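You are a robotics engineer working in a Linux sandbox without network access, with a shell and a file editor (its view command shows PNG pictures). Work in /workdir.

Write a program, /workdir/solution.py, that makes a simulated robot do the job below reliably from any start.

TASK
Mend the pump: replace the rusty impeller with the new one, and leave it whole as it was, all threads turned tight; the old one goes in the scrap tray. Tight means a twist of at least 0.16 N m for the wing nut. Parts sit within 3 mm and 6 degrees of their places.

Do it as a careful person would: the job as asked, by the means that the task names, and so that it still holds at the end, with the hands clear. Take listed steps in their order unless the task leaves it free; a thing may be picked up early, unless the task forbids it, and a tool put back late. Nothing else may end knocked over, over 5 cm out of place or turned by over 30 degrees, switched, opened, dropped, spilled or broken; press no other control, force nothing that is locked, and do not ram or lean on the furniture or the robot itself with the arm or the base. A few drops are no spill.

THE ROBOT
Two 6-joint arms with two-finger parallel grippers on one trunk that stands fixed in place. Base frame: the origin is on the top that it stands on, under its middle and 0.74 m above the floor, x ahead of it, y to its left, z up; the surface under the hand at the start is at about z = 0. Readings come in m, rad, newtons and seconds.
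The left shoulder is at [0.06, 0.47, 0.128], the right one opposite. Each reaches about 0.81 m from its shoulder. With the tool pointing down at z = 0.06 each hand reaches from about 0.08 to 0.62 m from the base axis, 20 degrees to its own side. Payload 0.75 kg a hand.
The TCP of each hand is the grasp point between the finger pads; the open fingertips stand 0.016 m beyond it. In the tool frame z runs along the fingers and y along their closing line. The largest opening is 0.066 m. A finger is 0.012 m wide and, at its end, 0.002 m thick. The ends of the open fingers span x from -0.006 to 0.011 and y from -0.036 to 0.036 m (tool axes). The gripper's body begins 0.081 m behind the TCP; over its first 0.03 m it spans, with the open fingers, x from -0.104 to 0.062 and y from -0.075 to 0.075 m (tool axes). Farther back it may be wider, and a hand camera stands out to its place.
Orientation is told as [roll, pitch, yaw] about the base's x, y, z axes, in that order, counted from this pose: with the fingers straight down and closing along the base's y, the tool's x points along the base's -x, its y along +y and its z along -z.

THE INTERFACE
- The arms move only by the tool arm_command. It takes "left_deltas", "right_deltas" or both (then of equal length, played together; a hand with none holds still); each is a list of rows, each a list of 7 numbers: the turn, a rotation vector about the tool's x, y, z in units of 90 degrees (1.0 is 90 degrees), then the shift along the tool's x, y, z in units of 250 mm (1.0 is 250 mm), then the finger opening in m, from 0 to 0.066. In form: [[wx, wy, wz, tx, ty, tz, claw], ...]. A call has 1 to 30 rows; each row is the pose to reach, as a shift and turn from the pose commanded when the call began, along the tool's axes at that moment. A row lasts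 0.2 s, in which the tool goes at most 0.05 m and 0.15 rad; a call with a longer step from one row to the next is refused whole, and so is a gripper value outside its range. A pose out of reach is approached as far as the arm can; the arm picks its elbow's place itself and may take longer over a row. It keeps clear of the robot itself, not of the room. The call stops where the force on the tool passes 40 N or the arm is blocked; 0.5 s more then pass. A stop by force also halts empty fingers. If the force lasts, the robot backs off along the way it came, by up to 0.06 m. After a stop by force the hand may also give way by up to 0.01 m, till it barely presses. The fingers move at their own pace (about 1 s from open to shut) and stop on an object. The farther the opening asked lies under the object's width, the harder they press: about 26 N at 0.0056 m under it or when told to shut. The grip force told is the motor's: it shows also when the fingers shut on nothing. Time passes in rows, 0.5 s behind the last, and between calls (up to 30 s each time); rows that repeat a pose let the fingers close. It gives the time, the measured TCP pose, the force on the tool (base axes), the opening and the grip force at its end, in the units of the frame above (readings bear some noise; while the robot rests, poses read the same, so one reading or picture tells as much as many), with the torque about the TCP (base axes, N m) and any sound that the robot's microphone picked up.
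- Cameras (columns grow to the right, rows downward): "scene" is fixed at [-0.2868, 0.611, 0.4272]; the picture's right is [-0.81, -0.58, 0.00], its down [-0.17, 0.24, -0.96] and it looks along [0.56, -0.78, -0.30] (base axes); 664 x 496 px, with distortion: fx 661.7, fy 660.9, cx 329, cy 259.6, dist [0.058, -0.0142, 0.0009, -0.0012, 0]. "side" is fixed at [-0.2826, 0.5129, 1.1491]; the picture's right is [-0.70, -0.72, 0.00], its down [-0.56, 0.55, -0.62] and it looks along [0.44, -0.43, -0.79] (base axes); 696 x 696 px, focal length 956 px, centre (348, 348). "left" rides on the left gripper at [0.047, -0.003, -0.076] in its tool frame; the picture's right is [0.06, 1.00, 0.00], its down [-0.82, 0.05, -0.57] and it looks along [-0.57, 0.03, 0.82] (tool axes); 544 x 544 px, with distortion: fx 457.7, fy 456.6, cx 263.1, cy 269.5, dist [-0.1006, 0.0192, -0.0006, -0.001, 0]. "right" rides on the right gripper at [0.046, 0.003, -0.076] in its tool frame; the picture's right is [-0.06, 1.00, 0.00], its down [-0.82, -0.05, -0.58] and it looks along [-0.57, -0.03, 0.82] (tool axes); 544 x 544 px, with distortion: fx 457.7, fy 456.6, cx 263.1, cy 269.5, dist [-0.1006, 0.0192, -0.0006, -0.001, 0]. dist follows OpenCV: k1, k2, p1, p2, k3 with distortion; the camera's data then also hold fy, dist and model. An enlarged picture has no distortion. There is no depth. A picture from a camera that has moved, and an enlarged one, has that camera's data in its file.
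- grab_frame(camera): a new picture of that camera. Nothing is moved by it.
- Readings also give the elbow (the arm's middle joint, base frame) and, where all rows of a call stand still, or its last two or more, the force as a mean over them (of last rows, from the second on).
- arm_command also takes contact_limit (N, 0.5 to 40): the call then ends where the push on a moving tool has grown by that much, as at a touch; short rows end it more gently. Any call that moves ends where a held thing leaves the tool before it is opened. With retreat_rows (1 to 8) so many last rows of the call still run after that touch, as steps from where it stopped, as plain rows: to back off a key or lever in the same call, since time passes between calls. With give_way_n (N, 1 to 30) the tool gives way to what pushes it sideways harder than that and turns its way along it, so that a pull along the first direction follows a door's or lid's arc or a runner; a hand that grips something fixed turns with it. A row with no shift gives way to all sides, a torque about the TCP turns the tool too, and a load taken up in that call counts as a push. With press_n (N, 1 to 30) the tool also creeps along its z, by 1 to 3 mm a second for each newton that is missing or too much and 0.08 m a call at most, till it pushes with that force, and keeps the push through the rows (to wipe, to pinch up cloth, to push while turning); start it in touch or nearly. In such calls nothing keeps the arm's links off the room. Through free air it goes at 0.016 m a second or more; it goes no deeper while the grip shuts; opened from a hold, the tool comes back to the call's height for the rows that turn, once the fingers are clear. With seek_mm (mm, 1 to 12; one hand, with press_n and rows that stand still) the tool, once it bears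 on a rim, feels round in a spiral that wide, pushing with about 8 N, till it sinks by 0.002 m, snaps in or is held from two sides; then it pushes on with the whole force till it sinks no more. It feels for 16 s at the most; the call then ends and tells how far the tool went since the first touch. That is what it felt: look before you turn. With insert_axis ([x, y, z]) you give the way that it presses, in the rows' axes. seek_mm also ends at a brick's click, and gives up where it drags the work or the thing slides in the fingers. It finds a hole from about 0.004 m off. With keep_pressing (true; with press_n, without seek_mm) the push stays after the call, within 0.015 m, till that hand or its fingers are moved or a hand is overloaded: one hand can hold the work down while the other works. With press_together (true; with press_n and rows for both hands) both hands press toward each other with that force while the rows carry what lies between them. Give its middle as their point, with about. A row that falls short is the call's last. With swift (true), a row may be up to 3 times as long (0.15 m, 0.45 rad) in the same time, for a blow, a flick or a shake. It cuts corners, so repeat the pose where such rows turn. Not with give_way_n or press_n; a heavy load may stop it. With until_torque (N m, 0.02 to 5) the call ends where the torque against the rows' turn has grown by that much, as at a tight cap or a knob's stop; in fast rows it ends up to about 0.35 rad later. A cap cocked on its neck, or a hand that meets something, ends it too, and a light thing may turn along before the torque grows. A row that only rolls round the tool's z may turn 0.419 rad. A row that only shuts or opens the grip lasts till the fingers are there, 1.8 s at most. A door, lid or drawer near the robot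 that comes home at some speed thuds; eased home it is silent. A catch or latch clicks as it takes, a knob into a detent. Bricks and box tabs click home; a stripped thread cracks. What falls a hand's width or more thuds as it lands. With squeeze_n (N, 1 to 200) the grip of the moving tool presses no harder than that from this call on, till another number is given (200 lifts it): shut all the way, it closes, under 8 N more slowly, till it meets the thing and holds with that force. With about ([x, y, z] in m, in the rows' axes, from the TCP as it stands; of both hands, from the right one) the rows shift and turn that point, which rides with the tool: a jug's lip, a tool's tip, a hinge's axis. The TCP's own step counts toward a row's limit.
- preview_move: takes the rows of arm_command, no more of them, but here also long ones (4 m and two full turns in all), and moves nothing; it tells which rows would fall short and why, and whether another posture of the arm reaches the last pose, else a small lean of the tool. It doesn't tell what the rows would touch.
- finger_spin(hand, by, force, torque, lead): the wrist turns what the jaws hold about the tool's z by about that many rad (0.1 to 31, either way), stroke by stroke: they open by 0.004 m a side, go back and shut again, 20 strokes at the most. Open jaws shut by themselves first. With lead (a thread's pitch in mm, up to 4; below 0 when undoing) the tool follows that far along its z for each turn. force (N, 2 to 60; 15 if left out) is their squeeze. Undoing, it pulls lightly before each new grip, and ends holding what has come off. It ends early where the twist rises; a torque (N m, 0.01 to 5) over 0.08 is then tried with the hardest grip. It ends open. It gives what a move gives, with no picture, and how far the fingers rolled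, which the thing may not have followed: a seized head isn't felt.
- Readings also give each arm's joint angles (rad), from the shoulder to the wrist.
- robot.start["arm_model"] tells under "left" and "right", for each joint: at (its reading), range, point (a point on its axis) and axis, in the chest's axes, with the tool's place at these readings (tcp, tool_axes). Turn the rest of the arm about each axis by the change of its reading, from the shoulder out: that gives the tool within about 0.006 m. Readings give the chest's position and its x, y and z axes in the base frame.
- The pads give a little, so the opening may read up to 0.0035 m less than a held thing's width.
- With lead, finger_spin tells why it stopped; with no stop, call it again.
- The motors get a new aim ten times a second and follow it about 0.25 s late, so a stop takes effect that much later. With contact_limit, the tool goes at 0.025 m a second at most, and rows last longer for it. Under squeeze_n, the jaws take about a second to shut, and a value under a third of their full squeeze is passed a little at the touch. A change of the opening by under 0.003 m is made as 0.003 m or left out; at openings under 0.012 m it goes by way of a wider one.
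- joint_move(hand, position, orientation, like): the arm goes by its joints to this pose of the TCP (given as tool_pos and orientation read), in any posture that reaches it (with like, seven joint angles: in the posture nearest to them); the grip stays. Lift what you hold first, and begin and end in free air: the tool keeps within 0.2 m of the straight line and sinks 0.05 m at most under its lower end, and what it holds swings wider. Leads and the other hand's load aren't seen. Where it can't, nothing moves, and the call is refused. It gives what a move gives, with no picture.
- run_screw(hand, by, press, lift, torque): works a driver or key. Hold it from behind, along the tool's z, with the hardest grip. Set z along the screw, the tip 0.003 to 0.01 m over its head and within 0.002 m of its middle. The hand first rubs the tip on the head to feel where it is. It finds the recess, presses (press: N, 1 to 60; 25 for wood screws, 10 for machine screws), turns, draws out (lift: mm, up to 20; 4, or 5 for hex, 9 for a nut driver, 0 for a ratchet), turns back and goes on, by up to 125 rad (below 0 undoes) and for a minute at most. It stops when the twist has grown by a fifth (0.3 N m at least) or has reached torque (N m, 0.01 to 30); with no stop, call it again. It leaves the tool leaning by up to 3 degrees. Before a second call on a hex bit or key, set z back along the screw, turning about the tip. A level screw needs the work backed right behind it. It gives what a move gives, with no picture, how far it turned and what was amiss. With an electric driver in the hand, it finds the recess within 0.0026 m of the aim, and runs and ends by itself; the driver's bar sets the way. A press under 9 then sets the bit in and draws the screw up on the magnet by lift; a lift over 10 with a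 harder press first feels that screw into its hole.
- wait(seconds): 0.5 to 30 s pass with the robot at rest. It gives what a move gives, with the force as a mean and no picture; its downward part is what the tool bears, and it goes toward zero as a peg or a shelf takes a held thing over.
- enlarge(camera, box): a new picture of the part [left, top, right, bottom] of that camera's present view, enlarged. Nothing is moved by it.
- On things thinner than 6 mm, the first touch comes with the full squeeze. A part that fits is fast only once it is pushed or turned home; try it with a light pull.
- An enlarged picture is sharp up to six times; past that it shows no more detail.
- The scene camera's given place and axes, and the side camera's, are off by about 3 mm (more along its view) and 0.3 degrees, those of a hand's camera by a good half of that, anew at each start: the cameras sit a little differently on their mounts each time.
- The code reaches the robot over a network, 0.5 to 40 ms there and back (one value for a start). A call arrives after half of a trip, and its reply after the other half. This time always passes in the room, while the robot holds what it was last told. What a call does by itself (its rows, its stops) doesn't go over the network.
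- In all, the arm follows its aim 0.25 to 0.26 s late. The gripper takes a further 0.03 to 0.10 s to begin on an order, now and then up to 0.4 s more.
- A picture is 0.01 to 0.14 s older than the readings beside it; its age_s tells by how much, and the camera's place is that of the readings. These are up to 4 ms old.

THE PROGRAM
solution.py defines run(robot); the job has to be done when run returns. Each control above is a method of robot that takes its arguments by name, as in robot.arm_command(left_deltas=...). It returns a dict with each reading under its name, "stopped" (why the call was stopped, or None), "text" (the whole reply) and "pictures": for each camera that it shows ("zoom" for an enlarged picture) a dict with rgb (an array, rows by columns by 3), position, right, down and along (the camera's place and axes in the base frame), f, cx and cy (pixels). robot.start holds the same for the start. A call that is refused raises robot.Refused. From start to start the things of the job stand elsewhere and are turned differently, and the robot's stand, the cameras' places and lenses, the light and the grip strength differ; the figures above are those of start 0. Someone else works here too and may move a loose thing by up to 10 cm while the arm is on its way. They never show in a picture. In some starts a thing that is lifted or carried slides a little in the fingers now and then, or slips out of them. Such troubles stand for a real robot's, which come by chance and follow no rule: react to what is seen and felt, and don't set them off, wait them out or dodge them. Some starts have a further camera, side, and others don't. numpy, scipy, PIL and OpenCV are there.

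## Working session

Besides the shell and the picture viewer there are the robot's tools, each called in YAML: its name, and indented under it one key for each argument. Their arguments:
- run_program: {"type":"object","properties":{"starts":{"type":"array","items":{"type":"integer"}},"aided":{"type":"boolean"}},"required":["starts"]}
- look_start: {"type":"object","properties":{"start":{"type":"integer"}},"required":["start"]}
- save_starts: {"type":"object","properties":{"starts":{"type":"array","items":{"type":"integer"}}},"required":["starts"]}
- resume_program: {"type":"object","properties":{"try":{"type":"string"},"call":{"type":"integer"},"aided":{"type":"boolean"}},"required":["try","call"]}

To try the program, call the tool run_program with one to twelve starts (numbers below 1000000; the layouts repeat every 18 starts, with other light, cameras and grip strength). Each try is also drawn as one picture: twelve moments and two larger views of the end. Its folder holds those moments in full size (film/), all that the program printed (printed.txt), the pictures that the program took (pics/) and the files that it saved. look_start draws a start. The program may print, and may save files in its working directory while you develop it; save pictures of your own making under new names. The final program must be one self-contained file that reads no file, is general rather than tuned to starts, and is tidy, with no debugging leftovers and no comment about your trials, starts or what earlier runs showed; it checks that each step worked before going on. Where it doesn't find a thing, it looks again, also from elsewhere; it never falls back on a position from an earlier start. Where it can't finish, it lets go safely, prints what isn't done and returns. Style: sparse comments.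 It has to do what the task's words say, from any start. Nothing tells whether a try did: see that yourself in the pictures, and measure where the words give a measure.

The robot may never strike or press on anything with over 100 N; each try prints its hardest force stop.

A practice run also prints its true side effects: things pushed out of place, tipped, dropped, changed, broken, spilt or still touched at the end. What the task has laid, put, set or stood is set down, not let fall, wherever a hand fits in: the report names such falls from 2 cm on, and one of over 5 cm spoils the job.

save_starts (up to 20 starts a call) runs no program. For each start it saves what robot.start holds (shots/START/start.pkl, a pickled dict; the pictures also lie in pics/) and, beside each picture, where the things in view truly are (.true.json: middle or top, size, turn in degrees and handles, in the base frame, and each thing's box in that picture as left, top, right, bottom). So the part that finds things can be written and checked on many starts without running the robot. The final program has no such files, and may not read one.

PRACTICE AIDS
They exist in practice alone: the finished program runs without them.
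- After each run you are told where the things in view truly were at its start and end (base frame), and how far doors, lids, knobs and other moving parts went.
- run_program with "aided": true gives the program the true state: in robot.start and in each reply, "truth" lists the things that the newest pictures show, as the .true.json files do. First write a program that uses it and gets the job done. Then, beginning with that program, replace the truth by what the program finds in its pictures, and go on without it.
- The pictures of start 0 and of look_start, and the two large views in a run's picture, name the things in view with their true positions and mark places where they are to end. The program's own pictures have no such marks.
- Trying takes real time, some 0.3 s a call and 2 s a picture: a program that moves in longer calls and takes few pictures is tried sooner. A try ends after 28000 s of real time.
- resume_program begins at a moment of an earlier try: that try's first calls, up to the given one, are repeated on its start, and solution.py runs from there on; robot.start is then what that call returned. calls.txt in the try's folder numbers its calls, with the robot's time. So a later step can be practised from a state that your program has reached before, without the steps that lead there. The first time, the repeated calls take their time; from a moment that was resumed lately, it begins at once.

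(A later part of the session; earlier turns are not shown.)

run_program:
  starts: [10,11,15,17,18,19,20,21,22,23]
  aided: true

```text
start 10: the program ran to its end; ended at 1077 s after 865 calls; force stops 0; side effects: none; picture: runs/036_start10/film.png
truly, at the start (base frame, m): new impeller middle [0.27, -0.074, 0.014], turned -132.0 degrees; pump cover middle [0.26, 0.047, 0.109], turned -90.0 degrees; wing nut middle [0.26, 0.105, 0.113], turned -90.0 degrees; wing nut middle [0.26, -0.011, 0.113], turned -90.0 degrees; rusty impeller middle [0.26, 0.047, 0.094], turned -90.0 degrees; scrap top [0.326, 0.185, 0.004], turned -75.0 degrees; scrap tray middle [0.326, 0.185, 0.014], turned -75.0 degrees; pump leaflet middle [0.551, -0.066, 0.133], turned -94.0 degrees
truly, at the end (base frame, m): new impeller middle [0.26, 0.047, 0.094], turned -91.0 degrees; pump cover middle [0.26, 0.047, 0.109], turned -90.0 degrees; wing nut middle [0.26, 0.105, 0.113], turned -86.0 degrees; wing nut middle [0.26, -0.011, 0.113], turned 38.0 degrees; rusty impeller middle [0.328, 0.184, 0.018], turned 164.0 degrees; scrap top [0.326, 0.185, 0.004], turned -75.0 degrees; scrap tray middle [0.326, 0.185, 0.014], turned -75.0 degrees
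[406] STOP stopped in row 8 (left hand): the held thing left the tool; the comman
While trying to put the rusty impeller in the scrap tray: the rusty impeller slipped out of the fingers
fell rusty impeller at [278.  180.4 129.8] pump [261.3  43.9 100. ]
[430] STOP stopped in row 3 (left hand): the held thing left the tool; the comman
While trying to put the rusty impeller in the scrap tray: the rusty impeller slipped out of the fingers
fell rusty impeller at [167.3  53.9  21.9] pump [261.3  43.9 100. ]
done 865 1076.8

start 11: the program ran to its end; ended at 976 s after 791 calls; force stops 0; side effects: none; picture: runs/036_start11/film.png
truly, at the start (base frame, m): new impeller middle [0.289, -0.258, 0.014], turned 50.0 degrees; pump cover middle [0.21, -0.003, 0.109], turned -90.0 degrees; wing nut middle [0.21, 0.055, 0.113], turned -90.0 degrees; wing nut middle [0.21, -0.061, 0.113], turned -90.0 degrees; rusty impeller middle [0.21, -0.003, 0.094], turned -90.0 degrees; scrap top [0.299, 0.235, 0.004], turned -120.0 degrees; scrap tray middle [0.299, 0.235, 0.014], turned -120.0 degrees; pump leaflet middle [0.5, -0.032, 0.133], turned -93.0 degrees
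truly, at the end (base frame, m): new impeller middle [0.21, -0.003, 0.094], turned 28.0 degrees; pump cover middle [0.21, -0.003, 0.109], turned -90.0 degrees; wing nut middle [0.21, 0.055, 0.113], turned -66.0 degrees; wing nut middle [0.21, -0.061, 0.113], turned 42.0 degrees; rusty impeller middle [0.301, 0.233, 0.018], turned -122.0 degrees; scrap top [0.299, 0.235, 0.004], turned -120.0 degrees; scrap tray middle [0.299, 0.235, 0.014], turned -120.0 degrees; tool battery middle [0.23, 0.79, 0.168], turned -90.0 degrees
While trying to fit the new impeller: the new impeller sits badly in the fingers
done 791 975.8

start 15: the program ran to its end; ended at 1113 s after 931 calls; force stops 0; side effects: none; picture: runs/036_start15/film.png
truly, at the start (base frame, m): new impeller middle [0.351, -0.184, 0.014], turned 114.0 degrees; pump cover middle [0.31, -0.003, 0.109], turned -90.0 degrees; wing nut middle [0.31, 0.055, 0.113], turned -90.0 degrees; wing nut middle [0.31, -0.061, 0.113], turned -90.0 degrees; rusty impeller middle [0.31, -0.003, 0.094], turned -90.0 degrees; scrap top [0.273, 0.158, 0.004], turned -138.0 degrees; scrap tray middle [0.273, 0.158, 0.014], turned -138.0 degrees; pump leaflet middle [0.543, -0.042, 0.133], turned -91.0 degrees
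truly, at the end (base frame, m): new impeller middle [0.31, -0.003, 0.094], turned 90.0 degrees; pump cover middle [0.309, -0.003, 0.109], turned -90.0 degrees; wing nut middle [0.31, 0.055, 0.113], turned -71.0 degrees; wing nut middle [0.31, -0.061, 0.113], turned 33.0 degrees; rusty impeller middle [0.274, 0.158, 0.018], turned -129.0 degrees; scrap top [0.273, 0.158, 0.004], turned -138.0 degrees; scrap tray middle [0.273, 0.158, 0.014], turned -138.0 degrees
[352] STOP stopped in row 2 (left hand): the held thing left the tool; the comman
While trying to put the rusty impeller in the scrap tray: the rusty impeller slipped out of the fingers
done 931 1113.3

start 17: the program ran to its end; ended at 999 s after 809 calls; force stops 0; side effects: none; picture: runs/036_start17/film.png
truly, at the start (base frame, m): new impeller middle [0.202, -0.237, 0.014], turned -44.0 degrees; pump cover middle [0.16, 0.047, 0.109], turned -90.0 degrees; wing nut middle [0.16, 0.105, 0.113], turned -90.0 degrees; wing nut middle [0.16, -0.011, 0.113], turned -90.0 degrees; rusty impeller middle [0.16, 0.047, 0.094], turned -90.0 degrees; scrap top [0.164, 0.281, 0.004], turned -76.0 degrees; pump leaflet middle [0.383, 0.071, 0.133], turned -90.0 degrees; scrap tray middle [0.164, 0.281, 0.014], turned -76.0 degrees
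truly, at the end (base frame, m): new impeller middle [0.16, 0.047, 0.094], turned -30.0 degrees; pump cover middle [0.16, 0.047, 0.109], turned -91.0 degrees; wing nut middle [0.16, 0.105, 0.113], turned -89.0 degrees; wing nut middle [0.16, -0.011, 0.113], turned 39.0 degrees; rusty impeller middle [0.164, 0.279, 0.018], turned -119.0 degrees; scrap top [0.164, 0.281, 0.004], turned -76.0 degrees; scrap tray middle [0.164, 0.281, 0.014], turned -76.0 degrees; pump leaflet middle [0.383, 0.071, 0.133], turned -90.0 degrees
done 809 998.7

start 18: the program ran to its end; ended at 1030 s after 836 calls; force stops 0; side effects: none; picture: runs/036_start18/film.png
truly, at the start (base frame, m): new impeller middle [0.187, -0.137, 0.014], turned 3.0 degrees; pump cover middle [0.31, -0.003, 0.109], turned -90.0 degrees; wing nut middle [0.31, 0.055, 0.113], turned -90.0 degrees; wing nut middle [0.31, -0.061, 0.113], turned -90.0 degrees; rusty impeller middle [0.31, -0.003, 0.094], turned -90.0 degrees; scrap top [0.271, 0.154, 0.004], turned 179.0 degrees; scrap tray middle [0.271, 0.154, 0.014], turned 179.0 degrees; pump leaflet middle [0.614, -0.097, 0.133], turned -93.0 degrees
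truly, at the end (base frame, m): new impeller middle [0.31, -0.003, 0.094], turned 29.0 degrees; pump cover middle [0.31, -0.003, 0.109], turned -91.0 degrees; wing nut middle [0.31, 0.055, 0.113], turned -102.0 degrees; wing nut middle [0.31, -0.061, 0.113], turned 38.0 degrees; rusty impeller middle [0.271, 0.152, 0.018], turned -133.0 degrees; scrap top [0.271, 0.153, 0.004], turned 179.0 degrees; scrap tray middle [0.271, 0.153, 0.014], turned 179.0 degrees; tool battery middle [0.33, 0.79, 0.168], turned -90.0 degrees
done 836 1029.6

start 19: the program ran to its end; ended at 978 s after 760 calls; force stops 0; side effects: none; picture: runs/036_start19/film.png
truly, at the start (base frame, m): new impeller middle [0.395, -0.327, 0.014], turned 28.0 degrees; pump cover middle [0.26, -0.053, 0.109], turned -90.0 degrees; wing nut middle [0.26, 0.005, 0.113], turned -90.0 degrees; wing nut middle [0.26, -0.111, 0.113], turned -90.0 degrees; rusty impeller middle [0.26, -0.053, 0.094], turned -90.0 degrees; scrap top [0.265, 0.163, 0.004], turned -22.0 degrees; scrap tray middle [0.265, 0.163, 0.014], turned -22.0 degrees; pump leaflet middle [0.565, 0.075, 0.133], turned -91.0 degrees
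truly, at the end (base frame, m): new impeller middle [0.26, -0.053, 0.094], turned 30.0 degrees; pump cover middle [0.26, -0.053, 0.109], turned -90.0 degrees; wing nut middle [0.26, 0.005, 0.113], turned -75.0 degrees; wing nut middle [0.26, -0.111, 0.113], turned 46.0 degrees; rusty impeller middle [0.266, 0.162, 0.018], turned -81.0 degrees; scrap top [0.265, 0.163, 0.004], turned -22.0 degrees; scrap tray middle [0.265, 0.163, 0.014], turned -22.0 degrees
done 760 978.4

start 20: the program ran to its end; ended at 1065 s after 830 calls; force stops 0; side effects: none; picture: runs/036_start20/film.png
truly, at the start (base frame, m): new impeller middle [0.282, -0.158, 0.014], turned 107.0 degrees; pump cover middle [0.26, -0.053, 0.109], turned -90.0 degrees; wing nut middle [0.26, 0.005, 0.113], turned -90.0 degrees; wing nut middle [0.26, -0.111, 0.113], turned -90.0 degrees; rusty impeller middle [0.26, -0.053, 0.094], turned -90.0 degrees; scrap top [0.171, 0.138, 0.004], turned -105.0 degrees; scrap tray middle [0.171, 0.138, 0.014], turned -105.0 degrees; pump leaflet middle [0.477, -0.063, 0.133], turned -101.0 degrees
truly, at the end (base frame, m): new impeller middle [0.26, -0.053, 0.094], turned -30.0 degrees; pump cover middle [0.26, -0.053, 0.109], turned -90.0 degrees; wing nut middle [0.26, 0.005, 0.113], turned -63.0 degrees; wing nut middle [0.26, -0.111, 0.113], turned 36.0 degrees; rusty impeller middle [0.172, 0.136, 0.018], turned -37.0 degrees; scrap top [0.171, 0.138, 0.004], turned -105.0 degrees; scrap tray middle [0.171, 0.138, 0.014], turned -105.0 degrees; tool battery middle [0.28, 0.74, 0.168], turned -90.0 degrees; pump leaflet middle [0.477, -0.063, 0.133], turned -101.0 degrees
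done 830 1064.7

start 21: the program ran to its end; ended at 916 s after 469 calls; force stops 0; side effects: none; picture: runs/036_start21/film.png
truly, at the start (base frame, m): new impeller middle [0.384, -0.203, 0.014], turned 8.0 degrees; pump cover middle [0.31, -0.003, 0.109], turned -90.0 degrees; wing nut middle [0.31, 0.055, 0.113], turned -90.0 degrees; wing nut middle [0.31, -0.061, 0.113], turned -90.0 degrees; rusty impeller middle [0.31, -0.003, 0.094], turned -90.0 degrees; scrap top [0.381, 0.133, 0.004], turned -93.0 degrees; scrap tray middle [0.381, 0.133, 0.014], turned -93.0 degrees; pump leaflet middle [0.605, -0.098, 0.133], turned -96.0 degrees
truly, at the end (base frame, m): new impeller middle [0.384, -0.203, 0.014], turned 8.0 degrees; pump cover middle [0.304, -0.005, 0.12], turned -86.0 degrees; wing nut middle [0.157, 0.018, 0.011], turned -42.0 degrees; wing nut middle [0.279, -0.157, 0.011], turned -104.0 degrees; scrap top [0.381, 0.133, 0.004], turned -93.0 degrees; pump leaflet middle [0.605, -0.098, 0.133], turned -96.0 degrees; scrap tray middle [0.381, 0.133, 0.014], turned -93.0 degrees; tool battery middle [0.33, 0.79, 0.168], turned -90.0 degrees
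[265] STOP stopped in row 5 (right hand): the held thing left the tool; the comma
While trying to take off the cover: the cover slipped out of the fingers
fell cover at [256.3 -45.4 136.9] pump [314.8  -4.5 100. ]
While trying to take off the cover: the cover was not found
fell cover at [256.3 -45.4 136.9] pump [314.8  -4.5 100. ]
While trying to take off the cover: the cover was not found
fell cover at [256.3 -45.4 136.9] pump [314.8  -4.5 100. ]
While trying to take off the cover: the cover was not found
FAILED take off the cover

start 22: the program ran to its end; ended at 1083 s after 908 calls; force stops 0; side effects: none; picture: runs/036_start22/film.png
truly, at the start (base frame, m): new impeller middle [0.199, -0.182, 0.014], turned -134.0 degrees; pump cover middle [0.31, -0.053, 0.109], turned -90.0 degrees; wing nut middle [0.31, 0.005, 0.113], turned -90.0 degrees; wing nut middle [0.31, -0.111, 0.113], turned -90.0 degrees; rusty impeller middle [0.31, -0.053, 0.094], turned -90.0 degrees; scrap top [0.384, 0.069, 0.004], turned -2.0 degrees; scrap tray middle [0.384, 0.069, 0.014], turned -2.0 degrees; pump leaflet middle [0.591, 0.037, 0.133], turned -94.0 degrees
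truly, at the end (base frame, m): new impeller middle [0.31, -0.053, 0.094], turned -90.0 degrees; pump cover middle [0.31, -0.054, 0.109], turned -90.0 degrees; wing nut middle [0.31, 0.005, 0.113], turned -73.0 degrees; wing nut middle [0.31, -0.111, 0.113], turned 44.0 degrees; rusty impeller middle [0.383, 0.07, 0.018], turned -29.0 degrees; scrap top [0.384, 0.069, 0.004], turned -2.0 degrees; scrap tray middle [0.384, 0.069, 0.014], turned -2.0 degrees
done 908 1082.8

start 23: the program ran to its end; ended at 1028 s after 802 calls; force stops 0; side effects: none; picture: runs/036_start23/film.png
truly, at the start (base frame, m): new impeller middle [0.275, -0.156, 0.014], turned -112.0 degrees; pump cover middle [0.31, -0.003, 0.109], turned -90.0 degrees; wing nut middle [0.31, 0.055, 0.113], turned -90.0 degrees; wing nut middle [0.31, -0.061, 0.113], turned -90.0 degrees; scrap top [0.356, 0.206, 0.004], turned -82.0 degrees; scrap tray middle [0.356, 0.206, 0.014], turned -82.0 degrees; pump leaflet middle [0.592, -0.075, 0.133], turned -79.0 degrees
truly, at the end (base frame, m): new impeller middle [0.31, -0.003, 0.094], turned -90.0 degrees; pump cover middle [0.31, -0.003, 0.109], turned -90.0 degrees; wing nut middle [0.31, 0.055, 0.113], turned -70.0 degrees; wing nut middle [0.31, -0.061, 0.113], turned 43.0 degrees; rusty impeller middle [0.356, 0.204, 0.018], turned -129.0 degrees; scrap top [0.356, 0.206, 0.004], turned -82.0 degrees; scrap tray middle [0.356, 0.206, 0.014], turned -82.0 degrees
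[380] STOP stopped in row 2 (left hand): the held thing left the tool; the comman
While trying to put the rusty impeller in the scrap tray: the rusty impeller slipped out of the fingers
done 802 1028.3
```

```bash
cd /workdir && ls && wc -l src/*.py dev/*.py && cat mk.sh && cat src/a_head.py src/b_mesh.py src/c_parts.py
```

```text
__pycache__
dev
mk.sh
pics
runs
shots
solution.py
src
src_034
start0
v
    81 src/a_head.py
    60 src/b_mesh.py
    75 src/c_parts.py
   215 src/d_vision.py
   231 src/e_arm.py
   215 src/f_bench.py
   195 src/g_hand.py
   365 src/h_job.py
    12 src/i_run.py
    48 dev/L.py
    12 dev/an1.py
    28 dev/an2.py
    14 dev/an3.py
    10 dev/an4.py
    25 dev/base0.py
    27 dev/cam0.py
    28 dev/e1.py
    14 dev/e10.py
    17 dev/e11.py
    59 dev/e2.py
    20 dev/e3.py
    27 dev/e4.py
    13 dev/e5.py
    26 dev/e6.py
    33 dev/e7.py
     9 dev/e8.py
    16 dev/e9.py
    18 dev/full.py
    65 dev/geo.py
    76 dev/h.py
    50 dev/kin0.py
    45 dev/kin1.py
    12 dev/lg.py
     8 dev/mont.py
    13 dev/p.py
    24 dev/sag.py
    26 dev/sag2.py
     2 dev/st.py
     7 dev/st_014.py
     6 dev/state.py
     6 dev/t1.py
    46 dev/t10.py
    11 dev/t11.py
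    18 dev/t12.py
    11 dev/t13.py
    13 dev/t2.py
    39 dev/t3.py
    23 dev/t4.py
    28 dev/t5.py
    21 dev/t6.py
    30 dev/t7.py
    21 dev/t8.py
     7 dev/t9.py
    36 dev/x.py
  2537 total
#!/bin/bash
cd /workdir; cat src/[a-h]_*.py "$@" > solution.py; python3 -m py_compile solution.py
"""Replace a pump's impeller.

Every part has a small mesh model whose edges are fitted to the pictures. The same fits calibrate
the arms, whose readings are some millimetres and degrees off, and show how a part sits in the fingers.
"""
import cv2
import numpy as np
from scipy.spatial.transform import Rotation

MM = 1e-3
DEG = np.pi / 180
DOWN = np.diag([-1.0, 1.0, -1.0])


class Trouble(Exception):
    """A step went wrong."""


# ---------------------------------------------------------------- poses

def rot(vector):
    return cv2.Rodrigues(np.asarray(vector, float))[0]


def rotvec(R):
    return Rotation.from_matrix(R[:3, :3]).as_rotvec()


def frame(p=(0, 0, 0), R=np.eye(3)):
    M = np.eye(4)
    M[:3, :3], M[:3, 3] = R, p
    return M


def upright(p, yaw=0.0):
    return frame(p, rot([0, 0, yaw]))


def pointing_down(p, yaw=0.0):
    return frame(p, rot([0, 0, yaw]) @ DOWN)


def inv(M):
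    return frame(-M[:3, :3].T @ M[:3, 3], M[:3, :3].T)


def carry(M, points):
    return np.asarray(points) @ M[:3, :3].T + M[:3, 3]


def nudge(M, d):
    """M shifted by d[:3] and turned by d[3:] about its own origin, in the parent's axes."""
    return frame(M[:3, 3] + d[:3], rot(d[3:]) @ M[:3, :3])


def lift(M, height):
    return nudge(M, np.array([0, 0, height, 0, 0, 0]))


def gap(A, B):
    """The nudge that takes B to A."""
    return np.r_[A[:3, 3] - B[:3, 3], rotvec(A[:3, :3] @ B[:3, :3].T)]


def heading(M):
    """Turn about the vertical, of an upright part or of a hand that points down."""
    return np.arctan2(-M[0, 1], M[1, 1])


def lean(M):
    return np.arccos(np.clip(M[2, 2], -1, 1))


def wrap(angle, period=2 * np.pi):
    return (angle + period / 2) % period - period / 2


def unit(v):
    return v / np.maximum(np.linalg.norm(v, axis=-1, keepdims=True), 1e-12)


# ---------------------------------------------------------------- part models (mm)

def lathe(profile, at=(0, 0), n=32, phase=0.0):
    a = np.arange(n) * 2 * np.pi / n + phase
    return np.array([np.c_[at[0] + r * np.cos(a), at[1] + r * np.sin(a), np.full(n, z)] for r, z in profile])


def prism(*layers):
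    """Stack of (outline, height), closed at both ends."""
    rings = [np.c_[outline, np.full(len(outline), z)] for outline, z in layers]
    return np.array([rings[0] * 0 + rings[0].mean(0)] + rings + [rings[-1] * 0 + rings[-1].mean(0)])


def rounded(half_x, half_y, radius, at=(0, 0)):
    a = np.linspace(0, np.pi / 2, 6)
    corner = np.c_[half_x - radius + radius * np.cos(a), half_y - radius + radius * np.sin(a)]
    half = np.vstack([corner, corner[::-1] * [-1, 1]])
    return np.vstack([half, -half]) + at


def turned(solid, angle):
    return solid @ rot([0, 0, angle]).T


class Model:
    """Triangles of some lofted solids, and points along all their edges. A fit that scores over plain shows the thing."""

    def __init__(self, solids, step, period=2 * np.pi, plain=0.27, creases=True):
        self.period, self.plain = period, plain
        faces, edges, normals, base = [], [], [], 0
        for solid in solids:
            m, n = solid.shape[:2]
            k = base + np.arange(m * n).reshape(m, n)
            k1 = np.roll(k, -1, 1)
            beside = np.roll(solid, -1, 1)
            area = np.cross(beside[1:] - solid[:-1], solid[1:] - beside[:-1])
            outward = unit(area) * np.sign(np.sum(area * (solid[:-1] + beside[1:] - 2 * solid.mean((0, 1)))))
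            faces += [np.stack([k[:-1], k1[:-1], k1[1:]], -1), np.stack([k[:-1], k1[1:], k[1:]], -1)]
            edges += [np.stack([k[1:-1], k1[1:-1]], -1), np.stack([k[:-1], k[1:]], -1)]
            normals += [np.stack([outward[:-1], outward[1:]], 2), np.stack([np.roll(outward, 1, 1), outward], 2)]
            base += m * n
        self.vertices = np.vstack([s.reshape(-1, 3) for s in solids]) * MM
        corners = self.vertices[np.vstack([f.reshape(-1, 3) for f in faces])]
        area = np.cross(corners[:, 1] - corners[:, 0], corners[:, 2] - corners[:, 0])
        self.triangles = corners[np.linalg.norm(area, axis=1) > 1e-10]
        edges = np.vstack([e.reshape(-1, 2) for e in edges])
        normals = np.vstack([x.reshape(-1, 2, 3) for x in normals])
        bend = np.sum(normals[:, 0] * normals[:, 1], 1)
        span = self.vertices[edges[:, 1]] - self.vertices[edges[:, 0]]
        length = np.linalg.norm(span, axis=1) * (bend < 0.9999)
        count = np.diff(np.floor(np.r_[0, np.cumsum(length)] / (step * MM))).astype(int)
        which = np.repeat(np.arange(len(edges)), count)
        self.ends = edges[which]
        self.along = np.concatenate([(np.arange(c) + 0.5) / c for c in count if c])
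        self.points = self.vertices[self.ends[:, 0]] + self.along[:, None] * span[which]
        self.tangents = unit(span[which])
        self.normals = normals[which]
        self.sharp = (bend[which] < np.cos(32 * DEG)) & creases


def eared(radius, half, reach, corner):
    a = np.linspace(-1, 1, 21) * np.arccos(half / radius)
    side = np.vstack([radius * np.c_[np.cos(a), np.sin(a)], rounded(half, reach, corner)[:12]])
    return np.vstack([side, -side])


def pump_solids():
    """Origin on the table under the shaft, x along the outlet, y through the studs."""
    plate, box = rounded(56, 62, 10), rounded(10, 20, 2, (-45.5, 0))
    outlet = [lathe([(0, 36), (9.5, 36), (9.5, 76)], (-22, 84), 24),
              lathe([(0, 75), (11.8, 75), (11.8, 80.5), (0, 80.5)], (-22, 84), 6),
              lathe([(6.3, 79.5), (6.3, 99), (0, 99)], (-22, 84), 24)]
    solids = [prism((plate, 0), (plate, 6)), prism((box, 19), (box, 49)),
              lathe([(0, 5), (40, 5), (40, 58), (25, 58), (25, 70)]),
              lathe([(0, 70), (43.9, 70), (43.9, 94), (30.8, 94), (30.8, 79), (0, 79)], n=48)] + [s[..., [2, 0, 1]] for s in outlet]
    for side in (1, -1):
        lug = np.vstack([rounded(11, 69, 10.7)[:12], [(-11, 38), (11, 38)]]) * side
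        solids += [prism((lug, 83), (lug, 93.8)), lathe([(4, 93), (4, 112.3), (3, 113.3), (0, 113.3)], (0, side * 58), 16)]
        solids += [lathe([(7, 5), (7, 7.5), (0, 7.5)], (x, side * 50), 20) for x in (44, -44)]
    return solids


def cover_solids():
    """Origin in the middle of the underside, ears along y."""
    plate, top = eared(44, 11.2, 69.2, 7.6), eared(43, 10.2, 68.2, 6.6)
    neck = [(14.9, 8), (14.9, 29), (16, 30.1), (16, 30.9), (14.9, 32), (14.9, 33.3), (14.4, 33.8), (10.8, 33.8), (10.8, 8)]
    holes = [lathe([(4.5, 9.9), (4.5, 10.1), (0, 10.1)], (0, y), 20) for y in (58, -58)]
    return [prism((plate, 3), (plate, 9), (top, 10)), lathe(neck)] + holes


def nut_solids():
    """Origin in the middle of the underside, wings along x."""
    outline = np.array([(7, 2.6), (13.25, 5.3), (19.4, 14.8), (19.4, 19.1), (15.9, 22.3), (10.9, 20.3), (7.8, 13), (7, 11)])
    wing = prism((outline, -1.8), (outline, 1.8))[..., [0, 2, 1]]
    hub = lathe([(6, 0), (7.8, 0), (8.4, 0.6), (8.4, 10.8), (8, 11.2), (5.1, 11.2), (4.4, 10.5), (4.4, 0.7), (5.1, 0), (6, 0)], n=24)
    return [hub, wing, turned(wing, np.pi)]


def impeller_solids():
    """Origin in the middle of the underside; a corner of the hexagonal bore lies on x."""
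    sides = [(8.5, -38.5, -17.8), (15.1, -17.8, -5.9), (21.6, 0.7, 9.1), (27.7, 17.4, 23.7)]
    vane = np.array([[(r * np.cos(a * DEG), r * np.sin(a * DEG), z) for a, z in ((a0, 2.7), (a0, 12), (a1, 12), (a1, 2.7))]
                     for r, a0, a1 in sides])
    vane = np.concatenate([vane, vane[-1:] * 0 + vane[-1].mean(0)])
    hexagon = np.cos(30 * DEG) / np.cos((np.arange(24) % 4 * 15 - 30) * DEG)
    bore = lathe([(6.1, 28), (5.2, 27.1), (5.2, 5)], n=24) * np.c_[hexagon, hexagon, np.ones(24)]
    hub = np.concatenate([lathe([(9, 2.5), (9, 27.4), (8.4, 28)], n=24), bore])
    return [lathe([(0, 0), (27.8, 0), (27.8, 3), (0, 3)]), hub] + [turned(vane, k * 60 * DEG) for k in range(6)]


def tray_solids():
    rings = [np.c_[rounded(60 - inset, 50 - inset, 8.3 - inset), np.full(24, z)] for inset, z in ((0, 0), (0, 27), (3, 27), (3, 4))]
    return [np.array(rings + [rings[-1] * [0, 0, 1]])]


def finger_model(opening):
    """Both fingers, in the tool's axes."""
    layers = [(-1.4, 8.6, 0.23, 2.0, 16), (-16.9, 16.8, 4.44, 22.8, -28), (-28, 27.9, 6, 27.4, -45)]
    finger = prism(*[(np.array([(a, i), (b, i), (b, o), (a, o)]) + [0, opening / MM / 2], z) for a, b, i, o, z in layers])
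    return Model([finger, finger * [1, -1, 1]], 1.0, creases=False)


STUD = 58 * MM
MIDDLE = 100 * MM
CLOSED_PUMP = Model([s - [0, 0, 100] for s in pump_solids() + [s + [0, 0, 92] for s in cover_solids()[:2]]
                     + [s + [0, y, 102] for s in nut_solids() for y in (58, -58)]], 2.0)
COVERED_PUMP = Model([s - [0, 0, 100] for s in pump_solids() + [s + [0, 0, 92] for s in cover_solids()]], 2.0)
OPEN_PUMP = Model([s - [0, 0, 100] for s in pump_solids()], 2.0)
COVER = Model(cover_solids(), 1.5, np.pi)
IMPELLER = Model(impeller_solids(), 1.0, 60 * DEG, 0.21)
TRAY = Model(tray_solids(), 3.0, np.pi)
NUT = Model(nut_solids(), 0.6, np.pi)


TRUNK = Model([lathe([(0, 0), (58, 0), (58, 130), (0, 130)], n=16)], 20.0)
```

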